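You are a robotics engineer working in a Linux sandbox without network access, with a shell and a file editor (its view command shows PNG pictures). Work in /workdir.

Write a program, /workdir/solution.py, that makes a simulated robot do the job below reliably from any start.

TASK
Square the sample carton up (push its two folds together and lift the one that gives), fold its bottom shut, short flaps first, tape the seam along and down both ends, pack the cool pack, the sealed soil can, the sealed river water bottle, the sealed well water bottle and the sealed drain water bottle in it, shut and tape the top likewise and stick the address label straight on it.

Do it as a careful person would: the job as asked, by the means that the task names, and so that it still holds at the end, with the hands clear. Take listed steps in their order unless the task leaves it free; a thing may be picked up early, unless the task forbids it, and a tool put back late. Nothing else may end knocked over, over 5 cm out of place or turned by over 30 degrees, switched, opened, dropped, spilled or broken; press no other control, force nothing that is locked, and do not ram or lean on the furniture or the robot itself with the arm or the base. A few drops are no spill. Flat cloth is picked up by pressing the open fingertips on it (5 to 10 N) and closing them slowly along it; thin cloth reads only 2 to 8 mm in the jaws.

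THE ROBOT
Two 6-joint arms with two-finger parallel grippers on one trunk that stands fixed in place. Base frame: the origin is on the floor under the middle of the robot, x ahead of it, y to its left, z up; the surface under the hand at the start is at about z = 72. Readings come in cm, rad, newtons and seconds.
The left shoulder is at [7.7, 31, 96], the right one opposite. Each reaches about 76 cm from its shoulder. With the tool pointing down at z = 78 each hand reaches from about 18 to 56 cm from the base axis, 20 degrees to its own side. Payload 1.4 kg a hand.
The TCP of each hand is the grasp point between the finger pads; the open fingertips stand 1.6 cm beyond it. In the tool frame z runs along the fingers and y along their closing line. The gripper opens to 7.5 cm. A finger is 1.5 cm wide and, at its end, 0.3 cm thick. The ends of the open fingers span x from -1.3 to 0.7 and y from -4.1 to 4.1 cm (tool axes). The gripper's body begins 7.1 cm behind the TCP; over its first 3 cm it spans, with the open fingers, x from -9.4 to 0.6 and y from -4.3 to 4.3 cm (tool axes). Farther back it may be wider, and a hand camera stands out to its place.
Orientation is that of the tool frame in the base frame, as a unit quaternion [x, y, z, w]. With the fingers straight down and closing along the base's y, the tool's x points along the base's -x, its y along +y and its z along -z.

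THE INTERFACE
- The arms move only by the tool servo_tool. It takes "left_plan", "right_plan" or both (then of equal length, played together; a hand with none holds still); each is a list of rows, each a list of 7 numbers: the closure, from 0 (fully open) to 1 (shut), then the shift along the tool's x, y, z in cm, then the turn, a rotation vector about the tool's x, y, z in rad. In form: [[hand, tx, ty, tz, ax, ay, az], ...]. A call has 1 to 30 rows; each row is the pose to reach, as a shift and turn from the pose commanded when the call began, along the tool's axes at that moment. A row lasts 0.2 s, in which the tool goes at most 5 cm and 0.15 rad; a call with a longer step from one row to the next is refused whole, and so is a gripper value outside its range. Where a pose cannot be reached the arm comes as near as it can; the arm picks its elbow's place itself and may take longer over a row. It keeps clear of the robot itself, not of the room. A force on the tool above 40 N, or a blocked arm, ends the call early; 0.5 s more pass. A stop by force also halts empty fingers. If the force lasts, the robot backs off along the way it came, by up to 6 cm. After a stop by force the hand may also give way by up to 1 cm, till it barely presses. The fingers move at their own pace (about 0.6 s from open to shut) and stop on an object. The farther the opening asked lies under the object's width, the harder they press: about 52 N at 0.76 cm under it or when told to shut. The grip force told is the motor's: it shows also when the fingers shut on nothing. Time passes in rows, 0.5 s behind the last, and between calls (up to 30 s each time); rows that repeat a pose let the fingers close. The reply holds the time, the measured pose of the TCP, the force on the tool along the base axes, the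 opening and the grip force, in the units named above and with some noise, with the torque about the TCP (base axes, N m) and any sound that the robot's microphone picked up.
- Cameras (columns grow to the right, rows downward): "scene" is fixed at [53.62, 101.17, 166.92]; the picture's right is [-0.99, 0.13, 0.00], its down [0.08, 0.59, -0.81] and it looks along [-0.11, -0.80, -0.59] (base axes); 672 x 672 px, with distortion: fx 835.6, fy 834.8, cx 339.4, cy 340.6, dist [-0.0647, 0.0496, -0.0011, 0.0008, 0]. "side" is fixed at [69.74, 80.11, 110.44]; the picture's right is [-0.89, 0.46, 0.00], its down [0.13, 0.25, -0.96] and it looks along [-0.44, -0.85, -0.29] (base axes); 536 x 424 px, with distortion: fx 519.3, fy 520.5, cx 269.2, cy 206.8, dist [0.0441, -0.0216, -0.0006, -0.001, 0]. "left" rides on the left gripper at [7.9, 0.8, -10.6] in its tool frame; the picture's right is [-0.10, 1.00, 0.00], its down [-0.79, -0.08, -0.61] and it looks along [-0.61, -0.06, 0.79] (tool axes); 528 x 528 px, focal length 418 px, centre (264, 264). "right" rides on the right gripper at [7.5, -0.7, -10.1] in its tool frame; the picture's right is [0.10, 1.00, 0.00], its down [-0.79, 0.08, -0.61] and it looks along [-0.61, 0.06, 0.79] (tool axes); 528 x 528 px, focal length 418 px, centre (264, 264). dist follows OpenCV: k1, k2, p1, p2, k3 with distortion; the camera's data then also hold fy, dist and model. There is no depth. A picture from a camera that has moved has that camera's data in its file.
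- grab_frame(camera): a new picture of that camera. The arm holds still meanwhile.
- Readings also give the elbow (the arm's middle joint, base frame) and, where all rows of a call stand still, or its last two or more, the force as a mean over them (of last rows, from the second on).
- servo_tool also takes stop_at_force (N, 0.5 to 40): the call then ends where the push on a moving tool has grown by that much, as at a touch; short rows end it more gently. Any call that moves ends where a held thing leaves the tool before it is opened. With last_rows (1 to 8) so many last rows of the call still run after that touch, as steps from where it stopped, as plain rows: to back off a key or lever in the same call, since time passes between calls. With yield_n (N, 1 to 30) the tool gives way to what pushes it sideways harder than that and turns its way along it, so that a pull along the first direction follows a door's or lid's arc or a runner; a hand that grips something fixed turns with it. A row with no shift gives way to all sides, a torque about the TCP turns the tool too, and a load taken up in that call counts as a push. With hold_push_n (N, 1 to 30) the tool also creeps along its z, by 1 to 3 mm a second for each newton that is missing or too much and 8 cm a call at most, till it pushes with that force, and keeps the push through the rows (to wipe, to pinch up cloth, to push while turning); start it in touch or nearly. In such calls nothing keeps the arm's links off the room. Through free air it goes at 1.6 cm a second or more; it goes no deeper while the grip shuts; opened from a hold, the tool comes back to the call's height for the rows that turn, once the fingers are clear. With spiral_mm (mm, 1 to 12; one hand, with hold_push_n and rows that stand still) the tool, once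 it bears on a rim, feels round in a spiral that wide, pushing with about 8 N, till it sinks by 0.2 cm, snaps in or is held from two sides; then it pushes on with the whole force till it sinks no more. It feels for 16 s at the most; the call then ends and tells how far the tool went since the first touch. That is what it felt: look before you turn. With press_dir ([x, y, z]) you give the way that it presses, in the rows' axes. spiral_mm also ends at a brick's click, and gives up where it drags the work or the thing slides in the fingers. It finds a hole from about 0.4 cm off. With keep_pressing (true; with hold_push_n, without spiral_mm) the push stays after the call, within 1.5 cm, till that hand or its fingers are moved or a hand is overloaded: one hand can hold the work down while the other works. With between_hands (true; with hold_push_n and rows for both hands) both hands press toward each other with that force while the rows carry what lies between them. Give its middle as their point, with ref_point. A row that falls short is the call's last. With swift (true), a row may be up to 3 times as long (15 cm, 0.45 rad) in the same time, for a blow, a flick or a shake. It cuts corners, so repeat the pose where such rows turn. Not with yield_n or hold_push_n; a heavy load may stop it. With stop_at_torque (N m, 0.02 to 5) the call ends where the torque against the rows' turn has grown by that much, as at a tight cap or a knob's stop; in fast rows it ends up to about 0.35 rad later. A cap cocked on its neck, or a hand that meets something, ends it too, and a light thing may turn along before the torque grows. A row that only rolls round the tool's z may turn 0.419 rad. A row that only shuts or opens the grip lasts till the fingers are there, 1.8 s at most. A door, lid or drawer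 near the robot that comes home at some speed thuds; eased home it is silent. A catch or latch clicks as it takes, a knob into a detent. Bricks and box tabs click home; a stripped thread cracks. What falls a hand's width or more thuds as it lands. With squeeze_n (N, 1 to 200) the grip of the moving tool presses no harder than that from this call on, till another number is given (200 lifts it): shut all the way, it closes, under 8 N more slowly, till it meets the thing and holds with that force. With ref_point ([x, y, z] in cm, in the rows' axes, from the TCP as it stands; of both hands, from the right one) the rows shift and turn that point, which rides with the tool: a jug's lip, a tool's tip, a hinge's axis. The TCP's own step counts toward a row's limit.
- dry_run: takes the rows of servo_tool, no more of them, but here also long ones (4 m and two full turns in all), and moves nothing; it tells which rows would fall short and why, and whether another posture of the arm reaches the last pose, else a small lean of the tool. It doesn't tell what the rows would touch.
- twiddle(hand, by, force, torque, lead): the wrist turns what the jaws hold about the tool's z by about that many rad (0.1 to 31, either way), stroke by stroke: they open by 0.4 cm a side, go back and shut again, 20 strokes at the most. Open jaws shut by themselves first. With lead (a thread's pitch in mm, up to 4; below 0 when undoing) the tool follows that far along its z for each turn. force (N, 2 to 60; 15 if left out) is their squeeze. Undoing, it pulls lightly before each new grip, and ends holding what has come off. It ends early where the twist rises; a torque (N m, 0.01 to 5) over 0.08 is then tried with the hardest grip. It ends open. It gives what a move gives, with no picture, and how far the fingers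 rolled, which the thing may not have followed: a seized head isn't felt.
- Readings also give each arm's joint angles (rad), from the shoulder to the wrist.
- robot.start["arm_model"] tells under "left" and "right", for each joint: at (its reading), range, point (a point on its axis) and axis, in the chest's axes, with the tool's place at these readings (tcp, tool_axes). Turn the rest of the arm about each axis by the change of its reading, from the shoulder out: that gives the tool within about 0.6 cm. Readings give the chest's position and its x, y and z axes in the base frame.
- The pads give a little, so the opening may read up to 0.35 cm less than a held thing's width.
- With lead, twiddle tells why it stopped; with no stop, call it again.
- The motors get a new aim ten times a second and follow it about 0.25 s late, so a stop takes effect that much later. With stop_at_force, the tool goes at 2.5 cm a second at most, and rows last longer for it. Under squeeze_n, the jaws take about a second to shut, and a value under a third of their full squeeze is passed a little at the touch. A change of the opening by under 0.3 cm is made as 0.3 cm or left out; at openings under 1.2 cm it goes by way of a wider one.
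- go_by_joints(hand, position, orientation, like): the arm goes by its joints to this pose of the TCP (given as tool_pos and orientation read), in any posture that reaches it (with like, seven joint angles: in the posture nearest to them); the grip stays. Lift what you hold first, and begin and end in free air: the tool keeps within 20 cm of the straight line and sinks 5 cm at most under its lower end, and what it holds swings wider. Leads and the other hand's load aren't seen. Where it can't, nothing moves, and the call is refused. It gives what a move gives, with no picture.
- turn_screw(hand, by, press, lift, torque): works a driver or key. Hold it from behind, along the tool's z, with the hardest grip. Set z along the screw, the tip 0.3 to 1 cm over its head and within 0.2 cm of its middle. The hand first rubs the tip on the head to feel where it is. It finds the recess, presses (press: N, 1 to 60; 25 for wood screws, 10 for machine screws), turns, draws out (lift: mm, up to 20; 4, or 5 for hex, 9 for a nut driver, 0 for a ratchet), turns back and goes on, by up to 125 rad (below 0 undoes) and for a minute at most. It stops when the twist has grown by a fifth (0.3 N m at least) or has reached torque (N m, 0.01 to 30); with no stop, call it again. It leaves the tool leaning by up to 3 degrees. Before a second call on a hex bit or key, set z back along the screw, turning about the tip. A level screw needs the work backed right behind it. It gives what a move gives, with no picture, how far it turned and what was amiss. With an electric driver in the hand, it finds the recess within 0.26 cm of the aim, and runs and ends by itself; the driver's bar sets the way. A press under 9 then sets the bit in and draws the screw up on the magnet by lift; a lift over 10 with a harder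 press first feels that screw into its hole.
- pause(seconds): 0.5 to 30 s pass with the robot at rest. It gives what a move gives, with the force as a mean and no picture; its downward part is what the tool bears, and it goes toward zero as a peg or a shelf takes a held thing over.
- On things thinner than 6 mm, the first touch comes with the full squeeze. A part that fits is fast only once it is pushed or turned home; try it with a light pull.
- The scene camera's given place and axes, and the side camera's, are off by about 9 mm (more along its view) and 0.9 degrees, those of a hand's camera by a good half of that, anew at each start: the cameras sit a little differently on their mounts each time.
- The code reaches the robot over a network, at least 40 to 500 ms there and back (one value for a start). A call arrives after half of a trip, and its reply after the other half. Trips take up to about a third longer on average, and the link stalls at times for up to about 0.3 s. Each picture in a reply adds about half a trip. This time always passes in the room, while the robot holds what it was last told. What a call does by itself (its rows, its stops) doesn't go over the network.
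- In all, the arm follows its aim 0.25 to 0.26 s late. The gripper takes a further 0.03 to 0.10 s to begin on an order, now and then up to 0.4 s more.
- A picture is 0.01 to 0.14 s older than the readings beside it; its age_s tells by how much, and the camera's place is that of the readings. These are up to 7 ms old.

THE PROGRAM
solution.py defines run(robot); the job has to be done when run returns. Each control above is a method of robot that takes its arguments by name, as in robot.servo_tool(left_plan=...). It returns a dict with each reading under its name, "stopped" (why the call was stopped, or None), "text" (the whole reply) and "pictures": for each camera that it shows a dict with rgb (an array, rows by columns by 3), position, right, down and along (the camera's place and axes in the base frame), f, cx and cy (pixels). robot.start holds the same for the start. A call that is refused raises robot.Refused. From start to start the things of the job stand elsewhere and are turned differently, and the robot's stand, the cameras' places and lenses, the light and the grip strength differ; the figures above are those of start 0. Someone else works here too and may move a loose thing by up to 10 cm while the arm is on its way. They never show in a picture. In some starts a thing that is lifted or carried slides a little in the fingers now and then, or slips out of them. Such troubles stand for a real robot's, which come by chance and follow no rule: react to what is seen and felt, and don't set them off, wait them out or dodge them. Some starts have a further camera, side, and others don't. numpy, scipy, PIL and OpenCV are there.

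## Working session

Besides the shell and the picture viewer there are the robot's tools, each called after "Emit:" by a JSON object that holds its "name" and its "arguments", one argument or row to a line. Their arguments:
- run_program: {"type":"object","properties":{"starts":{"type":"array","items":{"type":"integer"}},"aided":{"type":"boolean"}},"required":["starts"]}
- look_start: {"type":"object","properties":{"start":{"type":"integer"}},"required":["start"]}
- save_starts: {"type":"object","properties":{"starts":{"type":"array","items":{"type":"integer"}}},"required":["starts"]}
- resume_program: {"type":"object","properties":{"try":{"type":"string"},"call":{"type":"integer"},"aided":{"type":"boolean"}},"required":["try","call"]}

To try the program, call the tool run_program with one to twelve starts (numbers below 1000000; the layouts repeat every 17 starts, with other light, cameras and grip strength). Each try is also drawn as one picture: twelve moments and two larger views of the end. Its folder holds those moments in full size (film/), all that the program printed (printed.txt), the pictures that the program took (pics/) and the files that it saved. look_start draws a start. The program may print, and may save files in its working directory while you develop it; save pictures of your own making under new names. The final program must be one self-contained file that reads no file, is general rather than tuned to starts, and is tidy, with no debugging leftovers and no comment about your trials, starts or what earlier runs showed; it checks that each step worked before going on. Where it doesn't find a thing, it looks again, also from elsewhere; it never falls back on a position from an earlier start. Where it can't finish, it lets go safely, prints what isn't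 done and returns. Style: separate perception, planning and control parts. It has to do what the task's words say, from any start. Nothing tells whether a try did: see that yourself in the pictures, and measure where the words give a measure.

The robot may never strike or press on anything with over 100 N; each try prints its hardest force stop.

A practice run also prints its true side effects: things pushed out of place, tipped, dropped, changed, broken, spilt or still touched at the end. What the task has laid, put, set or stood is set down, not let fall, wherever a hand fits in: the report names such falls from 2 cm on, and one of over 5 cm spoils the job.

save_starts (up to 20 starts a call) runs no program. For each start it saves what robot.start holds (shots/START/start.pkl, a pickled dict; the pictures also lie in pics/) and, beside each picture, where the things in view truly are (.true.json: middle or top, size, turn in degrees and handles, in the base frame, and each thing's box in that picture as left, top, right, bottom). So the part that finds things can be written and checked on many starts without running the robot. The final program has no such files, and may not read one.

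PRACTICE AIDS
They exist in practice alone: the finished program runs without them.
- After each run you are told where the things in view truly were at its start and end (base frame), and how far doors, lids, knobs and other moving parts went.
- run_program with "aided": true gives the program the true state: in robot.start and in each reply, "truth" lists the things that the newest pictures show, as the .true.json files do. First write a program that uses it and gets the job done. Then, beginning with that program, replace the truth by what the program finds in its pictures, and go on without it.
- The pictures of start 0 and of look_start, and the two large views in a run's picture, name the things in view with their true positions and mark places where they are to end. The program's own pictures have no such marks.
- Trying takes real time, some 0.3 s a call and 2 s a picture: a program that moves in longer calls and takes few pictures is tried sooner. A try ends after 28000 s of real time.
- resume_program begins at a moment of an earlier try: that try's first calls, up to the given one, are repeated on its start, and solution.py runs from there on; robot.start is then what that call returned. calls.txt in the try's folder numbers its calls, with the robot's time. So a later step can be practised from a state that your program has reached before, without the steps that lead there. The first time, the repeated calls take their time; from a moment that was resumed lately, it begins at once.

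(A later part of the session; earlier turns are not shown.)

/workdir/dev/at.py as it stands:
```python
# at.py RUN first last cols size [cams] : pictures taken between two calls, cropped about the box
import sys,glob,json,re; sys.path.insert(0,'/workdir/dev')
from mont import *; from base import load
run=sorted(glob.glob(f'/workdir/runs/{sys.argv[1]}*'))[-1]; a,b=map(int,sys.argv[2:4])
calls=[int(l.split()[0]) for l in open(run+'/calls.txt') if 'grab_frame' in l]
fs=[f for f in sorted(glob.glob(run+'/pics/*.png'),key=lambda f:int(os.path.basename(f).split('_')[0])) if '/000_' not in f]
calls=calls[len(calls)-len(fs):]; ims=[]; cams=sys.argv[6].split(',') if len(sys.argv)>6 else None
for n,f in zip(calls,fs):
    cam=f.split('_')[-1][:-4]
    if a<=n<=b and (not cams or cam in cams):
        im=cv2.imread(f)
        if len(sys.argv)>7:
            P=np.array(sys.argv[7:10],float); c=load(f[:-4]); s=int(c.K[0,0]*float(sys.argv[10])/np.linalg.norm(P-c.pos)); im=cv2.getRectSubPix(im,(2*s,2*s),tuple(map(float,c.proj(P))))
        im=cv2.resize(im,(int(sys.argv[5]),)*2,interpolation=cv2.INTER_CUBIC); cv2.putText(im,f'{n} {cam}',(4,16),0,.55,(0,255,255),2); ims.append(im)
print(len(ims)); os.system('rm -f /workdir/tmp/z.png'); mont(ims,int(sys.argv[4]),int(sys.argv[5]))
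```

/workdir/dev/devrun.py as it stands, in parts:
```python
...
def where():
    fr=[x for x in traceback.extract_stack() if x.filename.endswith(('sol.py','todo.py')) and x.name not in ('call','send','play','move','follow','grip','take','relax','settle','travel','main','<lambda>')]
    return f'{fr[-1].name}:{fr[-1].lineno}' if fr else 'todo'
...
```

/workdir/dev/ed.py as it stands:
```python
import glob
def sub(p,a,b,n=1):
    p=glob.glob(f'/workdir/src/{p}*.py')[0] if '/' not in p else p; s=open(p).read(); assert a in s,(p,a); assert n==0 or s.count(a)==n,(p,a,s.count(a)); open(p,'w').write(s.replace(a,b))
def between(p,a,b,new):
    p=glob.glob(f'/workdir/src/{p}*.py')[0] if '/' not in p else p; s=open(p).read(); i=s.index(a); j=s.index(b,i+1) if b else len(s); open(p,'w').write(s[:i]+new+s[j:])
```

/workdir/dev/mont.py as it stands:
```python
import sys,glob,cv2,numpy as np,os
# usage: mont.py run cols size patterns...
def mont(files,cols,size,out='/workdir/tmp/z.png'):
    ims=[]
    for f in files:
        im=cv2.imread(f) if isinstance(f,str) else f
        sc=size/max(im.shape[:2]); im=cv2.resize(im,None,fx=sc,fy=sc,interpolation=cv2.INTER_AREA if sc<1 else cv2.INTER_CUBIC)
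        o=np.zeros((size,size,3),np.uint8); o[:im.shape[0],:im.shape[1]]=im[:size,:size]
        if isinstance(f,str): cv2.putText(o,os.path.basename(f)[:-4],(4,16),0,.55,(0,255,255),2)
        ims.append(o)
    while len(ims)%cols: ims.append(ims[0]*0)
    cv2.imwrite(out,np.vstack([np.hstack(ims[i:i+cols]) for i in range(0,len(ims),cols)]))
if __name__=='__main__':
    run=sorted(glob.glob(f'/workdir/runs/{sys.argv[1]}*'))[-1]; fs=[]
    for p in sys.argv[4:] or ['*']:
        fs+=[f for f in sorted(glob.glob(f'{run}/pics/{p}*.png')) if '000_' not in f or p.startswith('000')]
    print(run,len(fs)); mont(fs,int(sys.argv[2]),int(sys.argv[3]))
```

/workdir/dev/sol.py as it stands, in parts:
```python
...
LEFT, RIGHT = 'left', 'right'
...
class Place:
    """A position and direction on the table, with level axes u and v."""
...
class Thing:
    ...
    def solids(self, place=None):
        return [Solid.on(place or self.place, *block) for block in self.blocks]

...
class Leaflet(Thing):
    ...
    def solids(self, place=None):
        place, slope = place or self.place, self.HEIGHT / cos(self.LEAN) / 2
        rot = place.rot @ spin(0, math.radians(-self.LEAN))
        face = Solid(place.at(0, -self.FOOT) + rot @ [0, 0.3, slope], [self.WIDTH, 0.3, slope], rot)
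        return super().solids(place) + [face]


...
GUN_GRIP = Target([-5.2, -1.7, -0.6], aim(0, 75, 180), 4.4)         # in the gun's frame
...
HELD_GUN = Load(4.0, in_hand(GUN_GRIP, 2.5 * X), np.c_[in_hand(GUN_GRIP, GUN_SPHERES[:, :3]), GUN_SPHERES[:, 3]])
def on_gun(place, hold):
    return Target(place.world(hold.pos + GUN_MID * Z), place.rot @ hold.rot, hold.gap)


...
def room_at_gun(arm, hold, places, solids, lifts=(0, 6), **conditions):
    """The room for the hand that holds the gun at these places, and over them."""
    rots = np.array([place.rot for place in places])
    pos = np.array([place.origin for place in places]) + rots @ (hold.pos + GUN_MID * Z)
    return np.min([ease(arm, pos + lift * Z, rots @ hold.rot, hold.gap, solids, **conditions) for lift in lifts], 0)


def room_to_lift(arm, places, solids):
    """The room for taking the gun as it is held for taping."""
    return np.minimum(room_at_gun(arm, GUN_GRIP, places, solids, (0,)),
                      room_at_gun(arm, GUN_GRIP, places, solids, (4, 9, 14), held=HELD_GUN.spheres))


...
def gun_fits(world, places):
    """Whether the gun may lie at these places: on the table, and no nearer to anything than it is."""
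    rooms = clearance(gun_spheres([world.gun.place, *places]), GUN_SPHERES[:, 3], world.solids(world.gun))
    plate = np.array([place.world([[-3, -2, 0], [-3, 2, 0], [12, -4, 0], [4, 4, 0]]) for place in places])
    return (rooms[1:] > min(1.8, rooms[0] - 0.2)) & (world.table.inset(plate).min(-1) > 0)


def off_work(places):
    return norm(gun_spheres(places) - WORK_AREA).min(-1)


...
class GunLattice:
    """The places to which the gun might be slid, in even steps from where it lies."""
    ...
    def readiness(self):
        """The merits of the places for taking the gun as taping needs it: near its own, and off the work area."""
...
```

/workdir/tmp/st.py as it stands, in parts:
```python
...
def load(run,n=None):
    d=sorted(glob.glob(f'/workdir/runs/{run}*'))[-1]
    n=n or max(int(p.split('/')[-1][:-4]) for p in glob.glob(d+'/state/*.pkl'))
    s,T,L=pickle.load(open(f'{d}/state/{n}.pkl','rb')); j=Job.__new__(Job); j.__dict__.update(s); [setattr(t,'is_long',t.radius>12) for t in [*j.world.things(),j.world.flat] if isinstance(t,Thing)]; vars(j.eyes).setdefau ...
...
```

View /workdir/tmp/z.png

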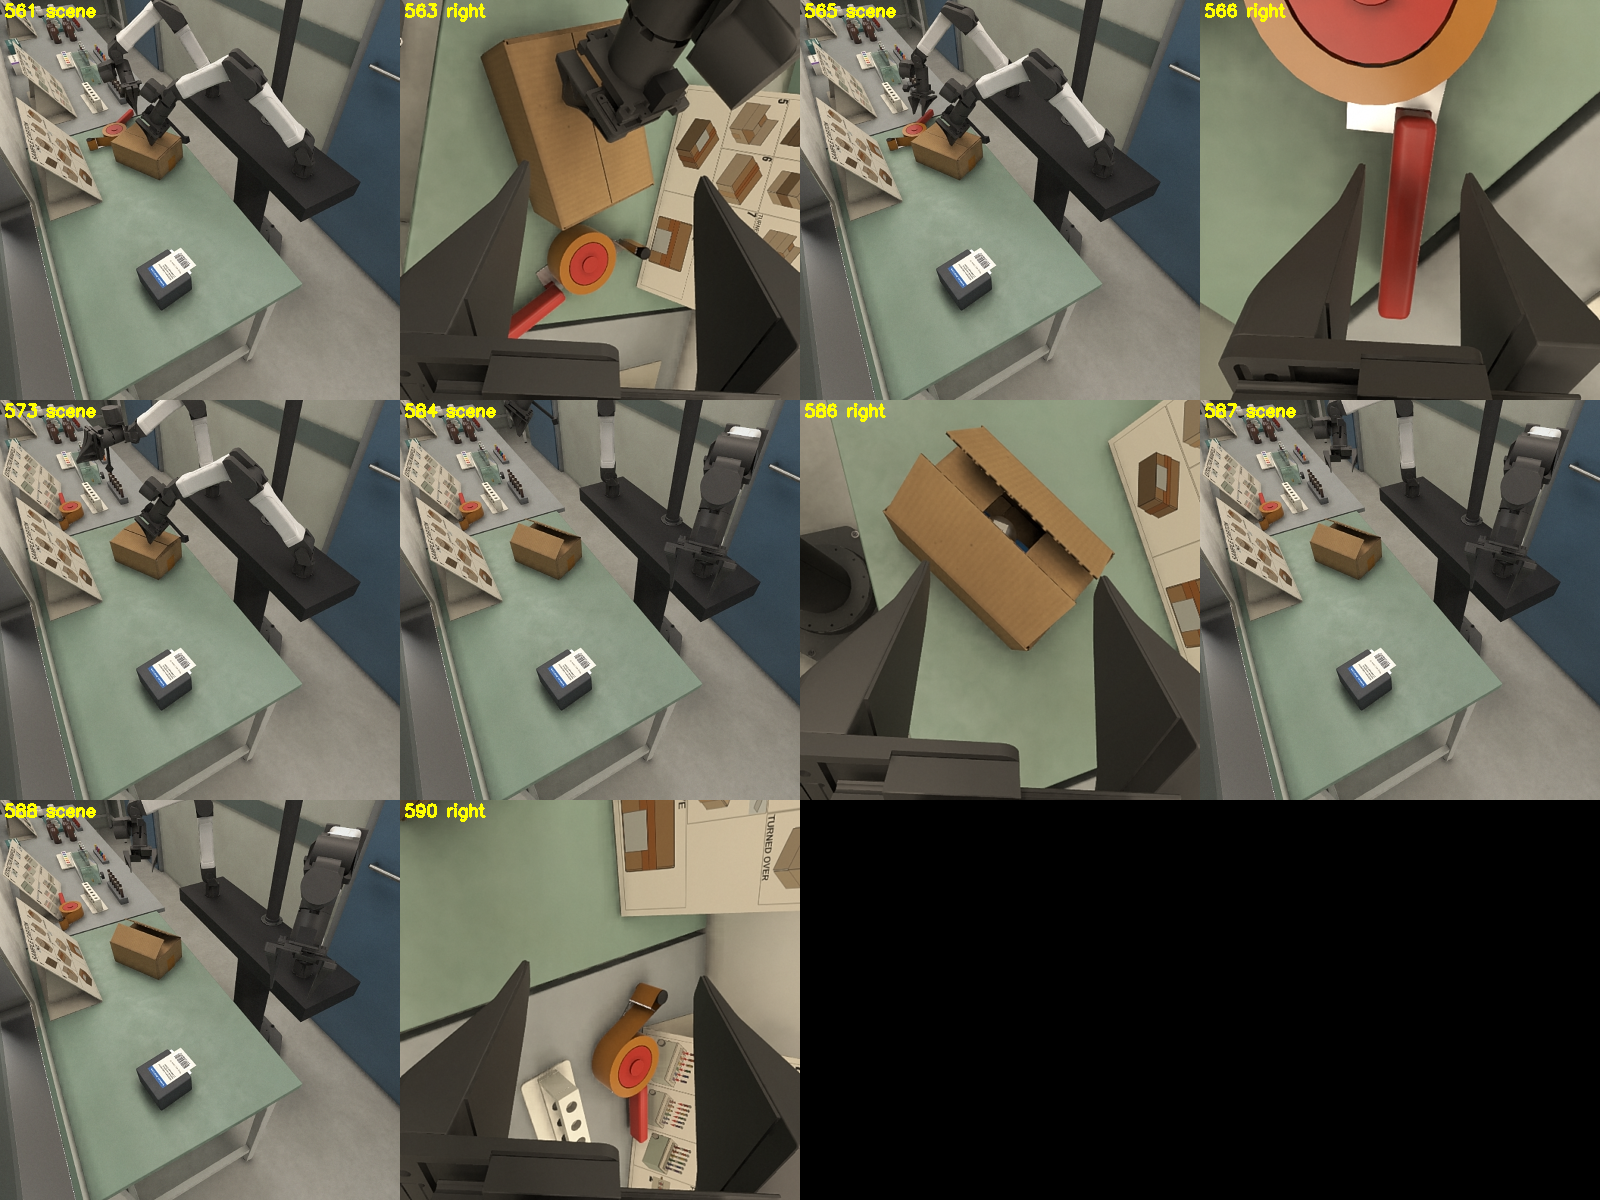

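```bash
cd /workdir; sed -n 27,121p runs/142_start97/log.txt | grep -v "^#" | cut -c1-200; cat tmp/st.py; cat tmp/k10.py; ls runs/142_start97/state; dev/show ease; grep -n "GUN_HOLDS\|GUN_GRIP =" -A2 src/f_motions.py | head -30
```

```text
== checkpoint 44 1 find everything on the table  cpu=18 t=117
   find tape gun [ 10.5 -36.7 321.5] err [-1.2 -0.1 -3.5] [0.75, 0.67]
   find tape gun [ 21.  -41.  406.8] err [-1.6 -0.3 -1.2] [0.83, 0.82]
carry cool pack left 72 0.0 313 [54. 10. 72.] 40 0.1 False
carry cool pack left 80 0.0 314 [34. 12. 72.] 220 0.1 False
carry cool pack left 72 0.0 313 [34. 12. 72.] 40 0.2 False
carry cool pack left 80 0.0 314 [34. 10. 72.] 220 -0.3 False
carry cool pack left 72 0.0 313 [34. 12. 72.] 40 0.2 False
carry cool pack left 80 0.0 313 [34. 12. 72.] 220 0.1 False
carry cool pack left 72 0.0 313 [34. 12. 72.] 40 0.2 False
carry cool pack left 80 0.0 314 [34. 12. 72.] 220 0.1 False
Setback while trying to make room: no way to move the cool pack
   box  [  40.    -8.3 -157.5    3.8   -0.7   -2.3    0.6    1.6] err [-0.5 -0.9 -1.5  1.8 -0.7 -2.3  0.6  1.6] (np.float64(0.9636363636363636), 2)
   find carton [  39.5   -8.6 -157.6] err [-1.  -1.2 -1.6] [1.18, 1.02]
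   find tape gun [ 20.5 -40.9 405.7] err [-2.1 -0.2 -2.3] [0.93, 0.58]
carry cool pack left 72 0.0 313 [34. 12. 72.] 40 0.2 False
carry cool pack left 80 0.0 313 [34. 12. 72.] 220 0.1 False
carry cool pack left 72 0.0 313 [34. 12. 72.] 40 0.2 False
carry cool pack right 72 0.0 40 [ 60. -26.  72.] 20 0.1 True
carry well water bottle left 64 0.0 0 [60. 38. 72.] 0 1.6 True
F [ 41.5   0.  -93. ] W [ 42. -12. -60.] gun [ 20.5 -40.9 405.7] [ 10.5 -36.7 321.5]
   off leafl[-2.6 -0.5 -3.2] addre[-0.7 -2.1 -2.6] tape [-2.1 -0.2 -2.3] carto[-1.  -1.2 -1.6] cool [-0.9 -1.7 -2. ] soil [ 0.  -1.5  0. ] river[-0.1 -1.8  0. ] well [ 0.4 -2.2  0. ] drain[-0.3 -2.   
== checkpoint 157 2 make room  cpu=110 t=422
import sys,pickle,glob,time; sys.path.insert(0,'/workdir/dev')
import sol
from sol import *
from plan import why
np.set_printoptions(precision=1,suppress=True,linewidth=220)
def load(run,n=None):
    d=sorted(glob.glob(f'/workdir/runs/{run}*'))[-1]
    n=n or max(int(p.split('/')[-1][:-4]) for p in glob.glob(d+'/state/*.pkl'))
    s,T,L=pickle.load(open(f'{d}/state/{n}.pkl','rb')); j=Job.__new__(Job); j.__dict__.update(s); [setattr(t,'is_long',t.radius>12) for t in [*j.world.things(),j.world.flat] if isinstance(t,Thing)]; vars(j.eyes).setdefault('greys',{k:np.array([.04,-.09,0]) for k in j.eyes.told_mounts}); return j,T
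import json
def picture(j,path,posture=None):
    d=json.load(open(path[:-4]+'.json')); d['rgb']=cv2.imread(path)[...,::-1]; name=path[:-4].split('_')[-1]
    class R:
        Refused=Exception
        def grab_frame(s,camera): return {'pictures':{camera:d},'text':''}
    j.hands.robot=R(); return j.eyes.take(name)
import os
def frames(run):
    run=sorted(glob.glob('/workdir/runs/'+run+'*'))[-1]
    calls=[int(l.split()[0]) for l in open(run+'/calls.txt') if 'grab_frame' in l]
    fs=[f for f in sorted(glob.glob(run+'/pics/*.png'),key=lambda f:int(os.path.basename(f).split('_')[0])) if '/000_' not in f]
    return dict(zip(calls[len(calls)-len(fs):],fs))
def proj(p,P):
    px=p.project(P); return px[0] if isinstance(px,tuple) else px
from st import *
import re
for run in sys.argv[1:]:
    d=sorted(glob.glob(f'/workdir/runs/{run}'))[-1]
    n=int(re.search(r'checkpoint (\d+) 1 find everything on the table  cpu',open(d+'/log.txt').read())[1])
    j,T=load(run,n); w=j.world; w.gun_home=w.gun.place; arm=j.arms[RIGHT]; t=time.time(); legs=[]
    for shifts,least in enumerate((0.6, 0.3, 0, -0.3, -0.6)):
        r=room_to_lift(arm,[w.gun.place],w.solids(w.gun))[0]
        if r>least and (shifts or off_work([w.gun.place])>24): break
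        L=GunLattice(w,arm); m=L.readiness()
        if m.max()==-np.inf: legs.append('none'); break
        hold,path=L.plan_shift(m); w.gun.place=path[-1]; legs.append(GUN_HOLDS.index(hold))
    t1=time.time(); P=plan_work(w,j.arms); t2=time.time()
    print(run,'L',int(run.split('start')[1])%17,'gun',w.gun_home.numbers,w.gun.place.numbers,legs,f'{r:.1f} off {off_work([w.gun.place])[0]:.0f}',[(round(m,1),*p.numbers.astype(int).tolist(),len(in_the_way(w,z))) for m,p,z in P[:3]],f'{t1-t:.0f}s {t2-t1:.0f}s',flush=True)
157.pkl
258.pkl
271.pkl
326.pkl
356.pkl
437.pkl
44.pkl
486.pkl
index.txt
# e_planning.py
def ease(arm, pos, rot, gap, solids, **conditions):
    """Like room_left, for poses of the tool; nearness to the joints' limits counts as lack of room."""
    q, leeway = arm.solve(pos, rot)
    room, gap = np.array(20 * leeway), np.broadcast_to(gap, leeway.shape).ravel()
    able = np.flatnonzero(leeway > 0)
    for batch in np.array_split(able, 1 + len(able) // 800) if len(able) else ():
        room.flat[batch] = np.minimum(room.flat[batch],
                                      room_left(arm, q.reshape(-1, 6)[batch], gap[batch], solids, **conditions))
    return room
257:GUN_GRIP = Target([-5.2, -1.7, -0.6], aim(0, 75, 180), 4.4)         # in the gun's frame
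258-HANDLE_WIDTH, BLADE_WAY = 2.2, 137
259-
--
269:GUN_HOLDS = [hold for dip, rolls in ((90, (0,)), (75, (0, 180)), (60, (0,))) for head in (0, 180) for roll in rolls
270-             for hold in handle_hold(aim(head, dip, roll))] + [
271-    Target.tip(ROLLER + beyond * heading(BLADE_WAY) - below * Z, aim(BLADE_WAY, dip, 180), 2 * ROLLER_RADIUS + 2.2)
```

```bash
cd /workdir/tmp; cat > m1.py <<'EOF'
from st import *
for n in (157,356):
    j,T=load('142_start97',n); w=j.world; arm=j.arms[RIGHT]
    print(n,w.gun.place.numbers,room_to_lift(arm,[w.gun.place],w.solids(w.gun)))
    for pl in ([21,-41,46.8],[20.8,-41,46.8],[20.5,-40.9,45.7],[21.8,-37.1,261.1],[10.5,-36.7,321.5]):
        p=Place(*pl)
        print(pl,[round(float(room_at_gun(arm,GUN_GRIP,[p],w.solids(w.gun),(l,),**({'held':HELD_GUN.spheres} if l else {}))[0]),1) for l in (0,4,9,14)], 'nosolids',[round(float(room_at_gun(arm,GUN_GRIP,[p],[],(l,),**({'held':HELD_GUN.spheres} if l else {}))[0]),1) for l in (0,4,9,14)])
    L=GunLattice(w,arm); m=L.readiness(); r=room_to_lift(arm,L.places,L.solids)
    for i in np.argsort(-m)[:5]: print('  merit',L.places[i].numbers,m[i],r[i],off_work([L.places[i]]))
    for i in np.argsort(-r)[:8]: print('  room',L.places[i].numbers,m[i],r[i],off_work([L.places[i]]))
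    print(w.table.place.numbers,w.table.half)
EOF
python3 m1.py; cd ..; dev/show room_left; python3 dev/at.py 142_start97 356 362 3 500
```

```text
157 [ 20.5 -40.9 405.7] [-1.8]
[21, -41, 46.8] [-1.5, -1.5, -1.1, 0.8] nosolids [-1.5, -1.5, -1.1, 0.8]
[20.8, -41, 46.8] [-1.5, -1.5, -1.2, 0.7] nosolids [-1.5, -1.5, -1.2, 0.7]
[20.5, -40.9, 45.7] [-1.8, -1.8, -1.4, 0.5] nosolids [-1.8, -1.8, -1.4, 0.5]
[21.8, -37.1, 261.1] [-1.7, -1.7, -0.4, 1.6] nosolids [-1.7, -1.7, -0.4, 1.6]
[10.5, -36.7, 321.5] [-4.8, -3.8, -1.6, -1.6] nosolids [-4.8, -3.8, -1.6, -1.6]
  merit [ -0.5 -49.9 323.2] -inf -4.036435927430907 [51.7]
  merit [ -0.5 -49.9 330.7] -inf -3.096342255606703 [51.4]
  merit [ -0.5 -49.9 338.2] -inf -1.8500289125484997 [51.1]
  merit [ -0.5 -49.9 465.7] -inf -4.000000000000005 [47.3]
  merit [ -0.5 -49.9 473.2] -inf -3.9999999999999916 [49.1]
  room [  1.  -28.9 345.7] -inf -0.011116777381658949 [37.]
  room [  1.  -48.4 308.2] -inf -0.04533751952342513 [50.4]
  room [  1.  -40.9 353.2] -inf -0.05247963794827726 [43.3]
  room [ -0.5 -37.9 368.2] -inf -0.053325279302880446 [39.4]
  room [  4.  -40.9 345.7] -inf -0.059658184343840404 [41.4]
  room [  5.5 -36.4 360.7] -inf -0.06401196521952812 [35.4]
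  room [ 11.5 -52.9 428.2] -inf -0.09468771057226899 [35.]
  room [  1.  -34.9 375.7] -inf -0.11660841340593642 [34.8]
[ 41.7 -18.5 -47.1] [32.4 55.6]
356 [ 20.5 -40.9 405.7] [-1.8]
[21, -41, 46.8] [-1.5, -1.5, -1.1, 0.8] nosolids [-1.5, -1.5, -1.1, 0.8]
[20.8, -41, 46.8] [-1.5, -1.5, -1.2, 0.7] nosolids [-1.5, -1.5, -1.2, 0.7]
[20.5, -40.9, 45.7] [-1.8, -1.8, -1.4, 0.5] nosolids [-1.8, -1.8, -1.4, 0.5]
[21.8, -37.1, 261.1] [-1.7, -1.7, -0.4, 1.6] nosolids [-1.7, -1.7, -0.4, 1.6]
[10.5, -36.7, 321.5] [-4.8, -3.8, -1.6, -1.6] nosolids [-4.8, -3.8, -1.6, -1.6]
  merit [ 23.5 -25.9 473.2] -0.026744001258522943 0.408179142496059 [20.4]
  merit [ 23.5 -24.4 480.7] -inf -0.052713739746882204 [20.3]
  merit [ 23.5 -24.4 488.2] -inf -0.4184639320103125 [20.3]
  merit [ 23.5 -24.4 495.7] -inf -0.682813347099505 [19.6]
  merit [ 23.5 -24.4 503.2] -inf -2.0280292686568036 [18.5]
  room [ 25.  -25.9 465.7] -inf 1.7369309625840768 [17.3]
  room [ 23.5 -28.9 450.7] -inf 1.3667581712330188 [14.7]
  room [ 23.5 -27.4 458.2] -inf 0.9781984580453509 [16.6]
  room [ 23.5 -25.9 458.2] -inf 0.9781984580453438 [16.8]
  room [ 23.5 -24.4 465.7] -inf 0.6671422413100982 [19.1]
  room [ 23.5 -25.9 465.7] -inf 0.6671422413100982 [18.8]
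  room [ 23.5 -25.9 473.2] -0.026744001258522943 0.408179142496059 [20.4]
  room [ 23.5 -24.4 473.2] -inf 0.4081791424960519 [19.8]
[ 41.7 -18.5 -47.1] [32.4 55.6]
# e_planning.py
def room_left(arm, q, gap, solids, other=None, held=(), work=()):
    """How much room (cm) an arm has in these postures; only the fingertips may touch the table.
    `other` holds the other arm's spheres, `held` those of a load in the tool frame; `work` is a bar to the arm alone.
    """
    spheres = arm.spheres(q, gap)
    room = [trunk_clearance(spheres) - 1.5, clearance(spheres, RADII, solids),
            clearance(spheres[..., len(HAND):, :], RADII[len(HAND):], work) + 2,
            ((spheres[..., PAST_TIP, 2] - RADII[PAST_TIP] - TABLE_Z) / TAPER).min(-1)]
    if other is not None:
        room.append(separation(spheres, WIDE_RADII, *other))
    if len(held):
        pos, rot = arm.pose(q)
        load = pos[..., None, :] + held[:, :3] @ np.swapaxes(rot, -1, -2)
        links = slice(len(HAND) + 4, None)
        room += [clearance(load, held[:, 3], [*solids, *TRUNK, *SHOULDERS]),
                 (load[..., 2] - held[:, 3] - TABLE_Z).min(-1),
                 separation(load, held[:, 3], spheres[..., links, :], RADII[links])]
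        if other is not None:
            room.append(separation(load, held[:, 3], *other))
    return np.min(room, 0)
4
```

View /workdir/tmp/z.png

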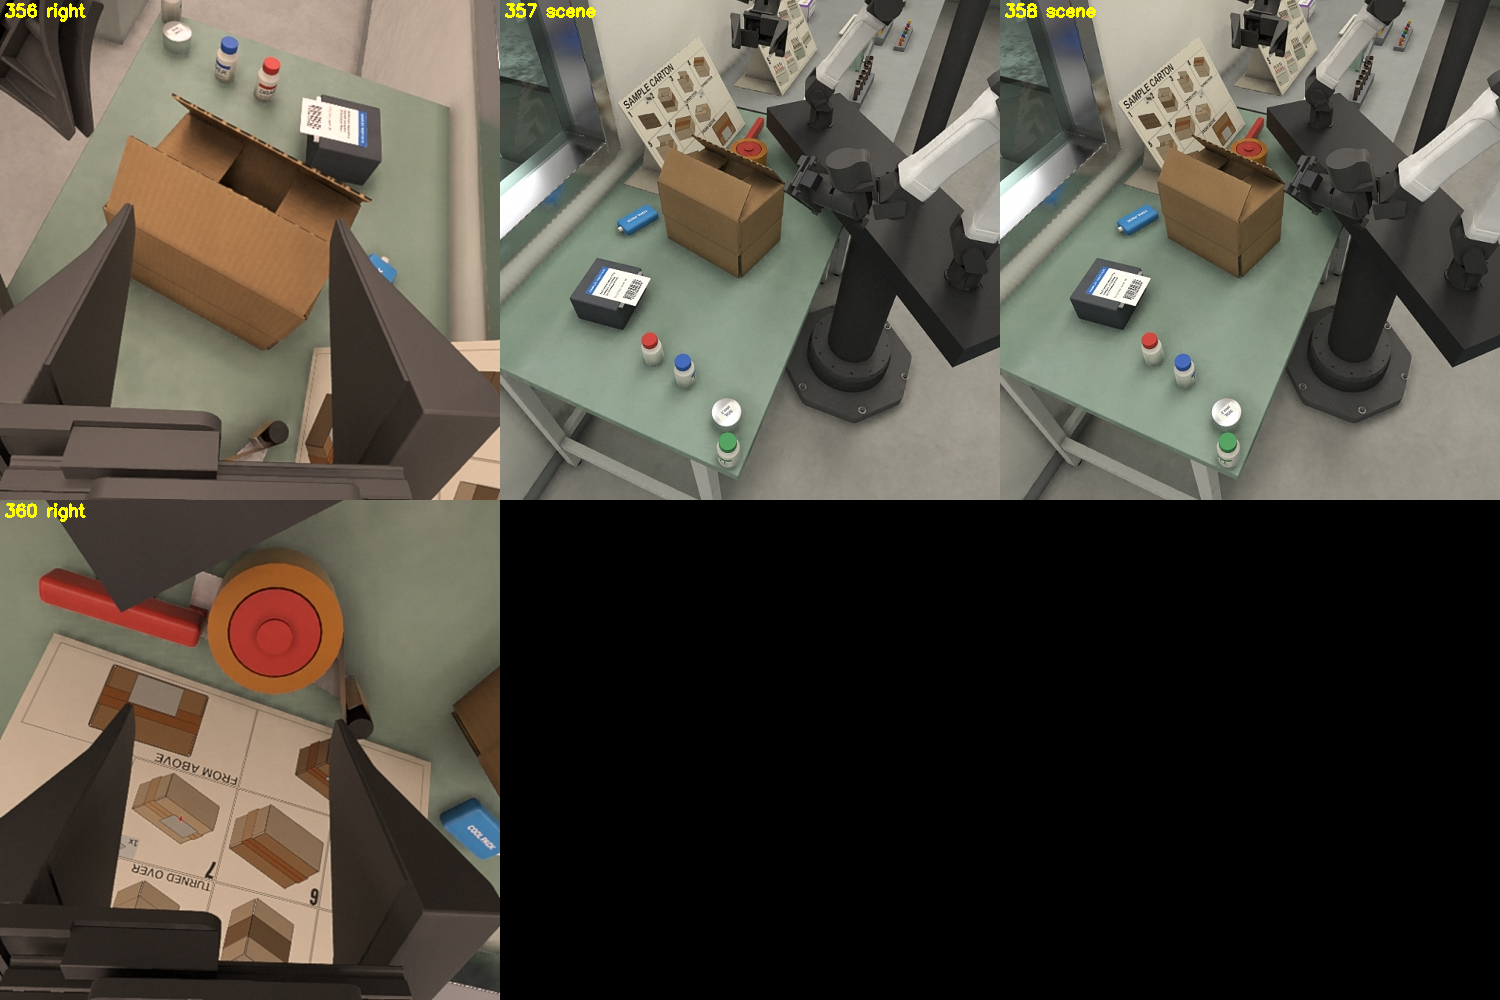

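```bash
cd /workdir/tmp; cat > m2.py <<'EOF'
from st import *
import matplotlib; matplotlib.use('Agg'); import matplotlib.pyplot as plt
EOF
python3 m2.py 2>&1 | tail -1; cat > m2.py <<'EOF'
from st import *
j,T=load(sys.argv[1],int(sys.argv[2])); w=j.world; arm=j.arms[RIGHT]
print('gun',w.gun.place.numbers,'flat',w.flat.place.numbers,'leaf',w.leaflet.place.numbers,'table',w.table.place.numbers,w.table.half)
xs=np.arange(-8,50,2.);ys=np.arange(-16,-70,-2.);yaws=np.arange(0,360,7.5)
places=[Place(x,y,a) for y in ys for x in xs for a in yaws]
fit=gun_fits(w,places)
sol_=w.solids(w.gun)
r=np.full(len(places),-9.); P=list(itertools.compress(places,fit)); r[fit]=room_to_lift(arm,P,sol_)
off=np.zeros(len(places)); off[fit]=off_work(P)
r=r.reshape(len(ys),len(xs),-1); off=off.reshape(r.shape)
for lim in (20,14):
  rr=np.where(off>lim,r,-9)
  print('off>',lim); print('    '+''.join(f'{x:7.0f}' for x in xs))
  for y,row in zip(ys,rr):
    print(f'{y:4.0f}'+''.join((f'{c.max():3.1f}/{yaws[c.argmax()]:3.0f}'[-7:] if c.max()>-0.05 else '      -' if c.max()>-9 else '       ') for c in row))
EOF
python3 m2.py 142_start97 44; grep -h "find tape gun" ../runs/141_start80/log.txt | head -5
```

```text
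ModuleNotFoundError: No module named 'matplotlib'
gun [ 10.1 -37.  321.4] flat [  39.4   -8.7 -157.9] leaf [  36.6  -50.  -138.2] table [ 41.7 -18.5 -47.1] [32.4 55.6]
off> 20
         -8     -6     -4     -2      0      2      4      6      8     10     12     14     16     18     20     22     24     26     28     30     32     34     36     38     40     42     44     46     48
 -16                                         -      -      -                                                                                                                                                   
 -18                                  -      -      -      -                                                                                                                                                   
 -20                           -      -      -      -      -                                                                                                                                                   
 -22                    -      -      -      -      -      -      -                                                                                                                                            
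 -24      -      -      -      -      -      -      -      -      -                                                                                                                                            
 -26      -      -      -      -      -      -      -      -      -      -                                                                                                                                     
 -28      -0.0/345      -      -      -      -      -      -      -      -                                                                                                                                     
 -30      -      -      -      -      -      -      -      -      -      -      -                                                                                                                              
 -32      -      -      -      -      -      -      -      -      -      -      -      -                                                                                                                       
 -34      -      -      -      -      -      -      -      -      -      -      -      -      -                                                                                                                
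 -36      -      -0.0/ 22      -      -      -      -      -      -      -      -      -      -      -                                                                                                         
 -38      -      -      -      -      -      -      -      -      -      -      -      -      -      -      -      -                                                                                           
 -40      -      -      -      -      -      -      -      -      -      -      -      -      -      -      -      -      -                                                                                    
 -42      -      -      -      -      -      -      -      -      -      -      -      -      -      -0.1/ 52                                                                                                  
 -44             -0.0/352      -      -      -      -      -      -      -      -      -      -      -                                                                                                         
 -46                    -      -      -      -      -      -      -      -      -      -      -      -                                                                                                         
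 -48                           -      -      -      -      -      -      -      -      -      -                                                                                                                
 -50                                  -      -      -      -      -      -      -      -                                                                                                                       
 -52                                         -      -      -      -      -0.1/ 68                                                                                                                              
 -54                                                -      -      -      -                                                                                                                                     
 -56                                                       -      -      -                                                                                                                                     
 -58                                                              -      -                                                                                                                                     
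 -60                                                                     -                                                                                                                                     
 -62                                                                                                                                                                                                           
 -64                                                                                                                                                                                                           
 -66                                                                                                                                                                                                           
 -68                                                                                                                                                                                                           
off> 14
         -8     -6     -4     -2      0      2      4      6      8     10     12     14     16     18     20     22     24     26     28     30     32     34     36     38     40     42     44     46     48
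 -16                                         -      -      -                                                                                                                                                   
 -18                                  -      -      -      -                                                                                                                                                   
 -20                           -      -      -      -      -                                                                                                                                                   
 -22                    -      -      -      -      -      -      -                                                                                                                                            
 -24      -      -      -      -      -      -      -      -      -                                                                                                                                            
 -26      -      -      -      -      -      -      -      -      -      -                                                                                                                                     
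 -28      -0.0/345      -      -      -      -      -      -      -      -                                                                                                                                     
 -30      -      -      -      -      -      -      -      -      -      -      -                                                                                                                              
 -32      -      -      -      -      -      -      -      -      -      -      -      -                                                                                                                       
 -34      -      -      -      -      -      -      -      -      -      -      -      -      -                                                                                                                
 -36      -      -0.0/ 22      -      -      -      -      -      -      -      -      -      -      -      -      -      -      -      -                                                                      
 -38      -      -      -      -      -      -      -      -      -      -      -      -      -      -      -      -      -      -                                                                             
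 -40      -      -      -      -      -      -      -      -      -      -      -      -      -      -      -      -      -                                                                                    
 -42      -      -      -      -      -      -      -      -      -      -      -      -      -      -0.1/ 52                                                                                                  
 -44             -0.0/352      -      -      -      -      -      -      -      -      -      -      -                                                                                                         
 -46                    -      -      -      -      -      -      -      -      -      -      -      -                                                                                                         
 -48                           -      -      -      -      -      -      -      -      -      -                                                                                                                
 -50                                  -      -      -      -      -      -      -      -                                                                                                                       
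 -52                                         -      -      -      -      -0.1/ 68                                                                                                                              
 -54                                                -      -      -      -                                                                                                                                     
 -56                                                       -      -      -                                                                                                                                     
 -58                                                              -      -                                                                                                                                     
 -60                                                                     -                                                                                                                                     
 -62                                                                                                                                                                                                           
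 -64                                                                                                                                                                                                           
 -66                                                                                                                                                                                                           
 -68                                                                                                                                                                                                           
   find tape gun [  9.9 -36.6 322.3] err [-1.8  0.  -2.7] [0.65, 0.93]
   find tape gun [ 19.8 -40.7 407.1] err [-2.2 -0.1 -0.9] [0.76, 0.78]
   find tape gun [ 19.9 -40.7 407.1] err [-2.1 -0.1 -0.9] [0.72, 0.67]
   find tape gun [ 19.9 -40.7 407.2] err [-2.1 -0.1 -0.8] [0.8, 0.8]
   find tape gun [ 20.1 -37.7 423.7] err [-2.2 -0.3 -1.3] [0.59, 0.66]
```

```bash
cd /workdir/dev; python3 - <<'EOF'
from ed import *
sub('e_','able = np.flatnonzero(leeway > 0)','able = np.flatnonzero(room > -1.5)')
EOF
./build; cd ../tmp; cat > m2.py <<'EOF'
from st import *
j,T=load(sys.argv[1],int(sys.argv[2])); w=j.world; arm=j.arms[RIGHT]
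if len(sys.argv)>3: w.flat.place=Place(60,40,0); w.carton=w.flat
print('gun',w.gun.place.numbers,'flat',w.flat.place.numbers,'leaf',w.leaflet.place.numbers,'table',w.table.place.numbers,w.table.half)
xs=np.arange(6,42,1.5);ys=np.arange(-19,-58,-1.5);yaws=np.arange(0,360,5)
places=[Place(x,y,a) for y in ys for x in xs for a in yaws]
fit=gun_fits(w,places)
sol_=w.solids(w.gun)
r=np.full(len(places),-9.); P=list(itertools.compress(places,fit)); r[fit]=room_to_lift(arm,P,sol_)
off=np.zeros(len(places)); off[fit]=off_work(P)
r=r.reshape(len(ys),len(xs),-1); off=off.reshape(r.shape)
for lim in (19,12):
  rr=np.where(off>lim,r,-9)
  print('off>',lim); print('     '+''.join(f'{x:8.1f}' for x in xs))
  for y,row in zip(ys,rr):
    print(f'{y:5.1f}'+''.join((f'{c.max():4.1f}/{yaws[c.argmax()]:3.0f}' if c.max()>-1 else '       -' if c.max()>-9 else '        ') for c in row).rstrip())
p=Place(21,-41,46.8); t=on_gun(p,GUN_GRIP)
print(inspect.getsource(why) if 0 else '')
EOF
python3 m2.py 142_start97 44 x; grep -n "def why" -A22 ../dev/plan.py; ../dev/show trunk_clearance; grep -n "^TRUNK\|^SHOULDERS" -A3 ../src/b_robot.py
```

```text
gun [ 10.1 -37.  321.4] flat [60. 40.  0.] leaf [  36.6  -50.  -138.2] table [ 41.7 -18.5 -47.1] [32.4 55.6]
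off> 19
          6.0     7.5     9.0    10.5    12.0    13.5    15.0    16.5    18.0    19.5    21.0    22.5    24.0    25.5    27.0    28.5    30.0    31.5    33.0    34.5    36.0    37.5    39.0    40.5
-19.0       -       -       -       -       -       -       -       -       -       -       --0.3/105
-20.5       -       -       -       -       -       -       -       -       -       -       --0.1/100
-22.0       -       -       -       -       -       -       -       -       -       -       --0.1/100 0.5/120
-23.5       -       -       -       -       -       -       -       -       -       -       --0.3/105 0.8/115
-25.0       -       -       -       -       -       -       -       -       -       -       --0.3/105 1.0/110 1.5/130
-26.5       -       -       -       -       -       -       -       -       -       -       --0.3/105 1.0/110 0.7/270
-28.0       -       -       -       -       -       -       -       -       -       -       --0.3/105-0.1/265 0.7/270 1.1/275
-29.5       -       -       -       -       -       -       -       -       -       -       -       --0.1/265 0.7/270 1.1/275
-31.0       -       -       -       -       -       -       -       -       -       -       --0.9/260-0.1/265 0.7/270
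-32.5       -       -       -       -       -       -       -       -       -       -       --0.7/255-0.1/265 0.7/270
-34.0       -       -       -       -       -       -       -       -       -       -       --0.3/255 0.6/260 1.4/265
-35.5       -       -       -       -       -       -       -       -       -       --0.8/250-0.1/255 0.6/260
-37.0       -       -       -       -       -       -       -       -       -       --0.6/245 0.7/250       -
-38.5       -       -       -       -       -       -       -       -       -       --0.6/245 0.5/240       -
-40.0       -       -       -       -       -       -       -       -       --0.9/ 65       -       -       -
-41.5       -       -       -       -       -       -       -       -       --0.5/ 55-0.1/ 55-0.6/ 50
-43.0       -       -       -       -       -       -       -       -       --0.3/ 50-0.1/ 50
-44.5       -       -       -       -       -       -       -       -       --0.3/ 50
-46.0       -       -       -       -       --1.0/195-0.4/205-0.3/210       -
-47.5       -       -       -       -       --0.6/195 0.4/200       -
-49.0       -       -       -       -       -       -       -
-50.5       -       -       -       -       -       -
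-52.0       -       -       --0.3/ 70 0.0/ 65
-53.5       -       -       --0.6/ 75 0.1/ 70
-55.0       -       -       -       -
-56.5       -       -       -       -
off> 12
          6.0     7.5     9.0    10.5    12.0    13.5    15.0    16.5    18.0    19.5    21.0    22.5    24.0    25.5    27.0    28.5    30.0    31.5    33.0    34.5    36.0    37.5    39.0    40.5
-19.0       -       -       -       -       -       -       -       -       -       -       - 0.4/ 90 1.9/ 90 3.4/ 90 3.6/105 3.6/ 90 3.6/255
-20.5       -       -       -       -       -       -       -       -       -       -       - 0.4/ 90 1.9/ 90 3.4/ 90 3.6/ 95 3.6/135 3.6/255
-22.0       -       -       -       -       -       -       -       -       -       -       - 0.4/ 90 1.9/ 90 3.4/ 90 3.6/ 90 3.6/260 3.6/255 3.6/260
-23.5       -       -       -       -       -       -       -       -       -       -       - 0.4/ 90 1.9/ 90 3.4/ 90 2.9/265 3.6/265 3.6/255 3.6/270 3.6/275
-25.0       -       -       -       -       -       -       -       -       -       -       - 0.4/ 90 1.9/ 90 2.9/ 90 2.9/265 3.6/270 3.6/275 3.6/270 3.6/270
-26.5       -       -       -       -       -       -       -       -       -       -       - 0.4/ 90 1.9/ 90 1.9/ 90 2.9/265 3.6/265 3.6/260 3.6/265 3.6/270                -0.0/170
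-28.0       -       -       -       -       -       -       -       -       -       -       - 0.4/ 90 1.8/ 90 1.4/265 2.9/265 3.6/260 3.6/260 3.6/265-0.5/180-0.3/180-0.1/180 0.6/185-0.0/180
-29.5       -       -       -       -       -       -       -       -       -       -       - 0.4/ 90 1.3/ 85 1.4/265 2.9/265 3.6/260 3.6/265-0.2/185 0.4/190 0.5/190 0.5/190
-31.0       -       -       -       -       -       -       -       -       -       -       - 0.4/ 85 0.6/ 80 1.4/265 2.9/265 3.6/260       --0.7/195 0.2/195 0.2/195
-32.5       -       -       -       -       -       -       -       -       -       -       --0.2/ 80 0.6/260 1.8/260 3.0/260 1.8/250       --0.7/200
-34.0       -       -       -       -       -       -       -       -       -       -       --0.3/255 1.2/255 2.1/260 0.1/245       --0.1/ 50
-35.5       -       -       -       -       -       -       -       -       -       --0.8/250-0.1/255 1.4/255 1.2/245-0.2/ 55-0.8/ 50
-37.0       -       -       -       -       -       -       -       -       -       --0.6/245 0.7/250-0.1/240-0.5/ 55-0.3/ 50
-38.5       -       -       -       -       -       -       -       -       -       --0.6/245 0.5/240       --0.7/ 50
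-40.0       -       -       -       -       -       -       -       -       --0.9/ 65       -       -       -
-41.5       -       -       -       -       -       -       -       -       --0.5/ 55-0.1/ 55-0.6/ 50
-43.0       -       -       -       -       -       -       -       -       --0.3/ 50-0.1/ 50
-44.5       -       -       -       -       -       -       -       -       --0.3/ 50
-46.0       -       -       -       -       --1.0/195-0.4/205-0.3/210       -
-47.5       -       -       -       -       --0.6/195 0.4/200       -
-49.0       -       -       -       -       -       -       -
-50.5       -       -       -       -       -       -
-52.0       -       -       --0.3/ 70 0.0/ 65
-53.5       -       -       --0.6/ 75 0.1/ 70
-55.0       -       -       -       -
-56.5       -       -       -       -

# b_robot.py
def trunk_clearance(spheres):
    outer = len(HAND) + 6
    return np.minimum(clearance(spheres, RADII, TRUNK),
                      clearance(spheres[..., :outer, :], RADII[:outer], SHOULDERS))
32:TRUNK = [BEAM, Solid.post(0, 0, 6.5, 0, 85), Solid.post(-3.5, 0, 2.5, 85, 170)]
33:SHOULDERS = [Solid.post(6, y, 4.5, 85, 99) for y in (30, -30)]
34-
35-
36-def hand_spheres(pos, rot, gap):grep: ../dev/plan.py: No such file or directory
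```

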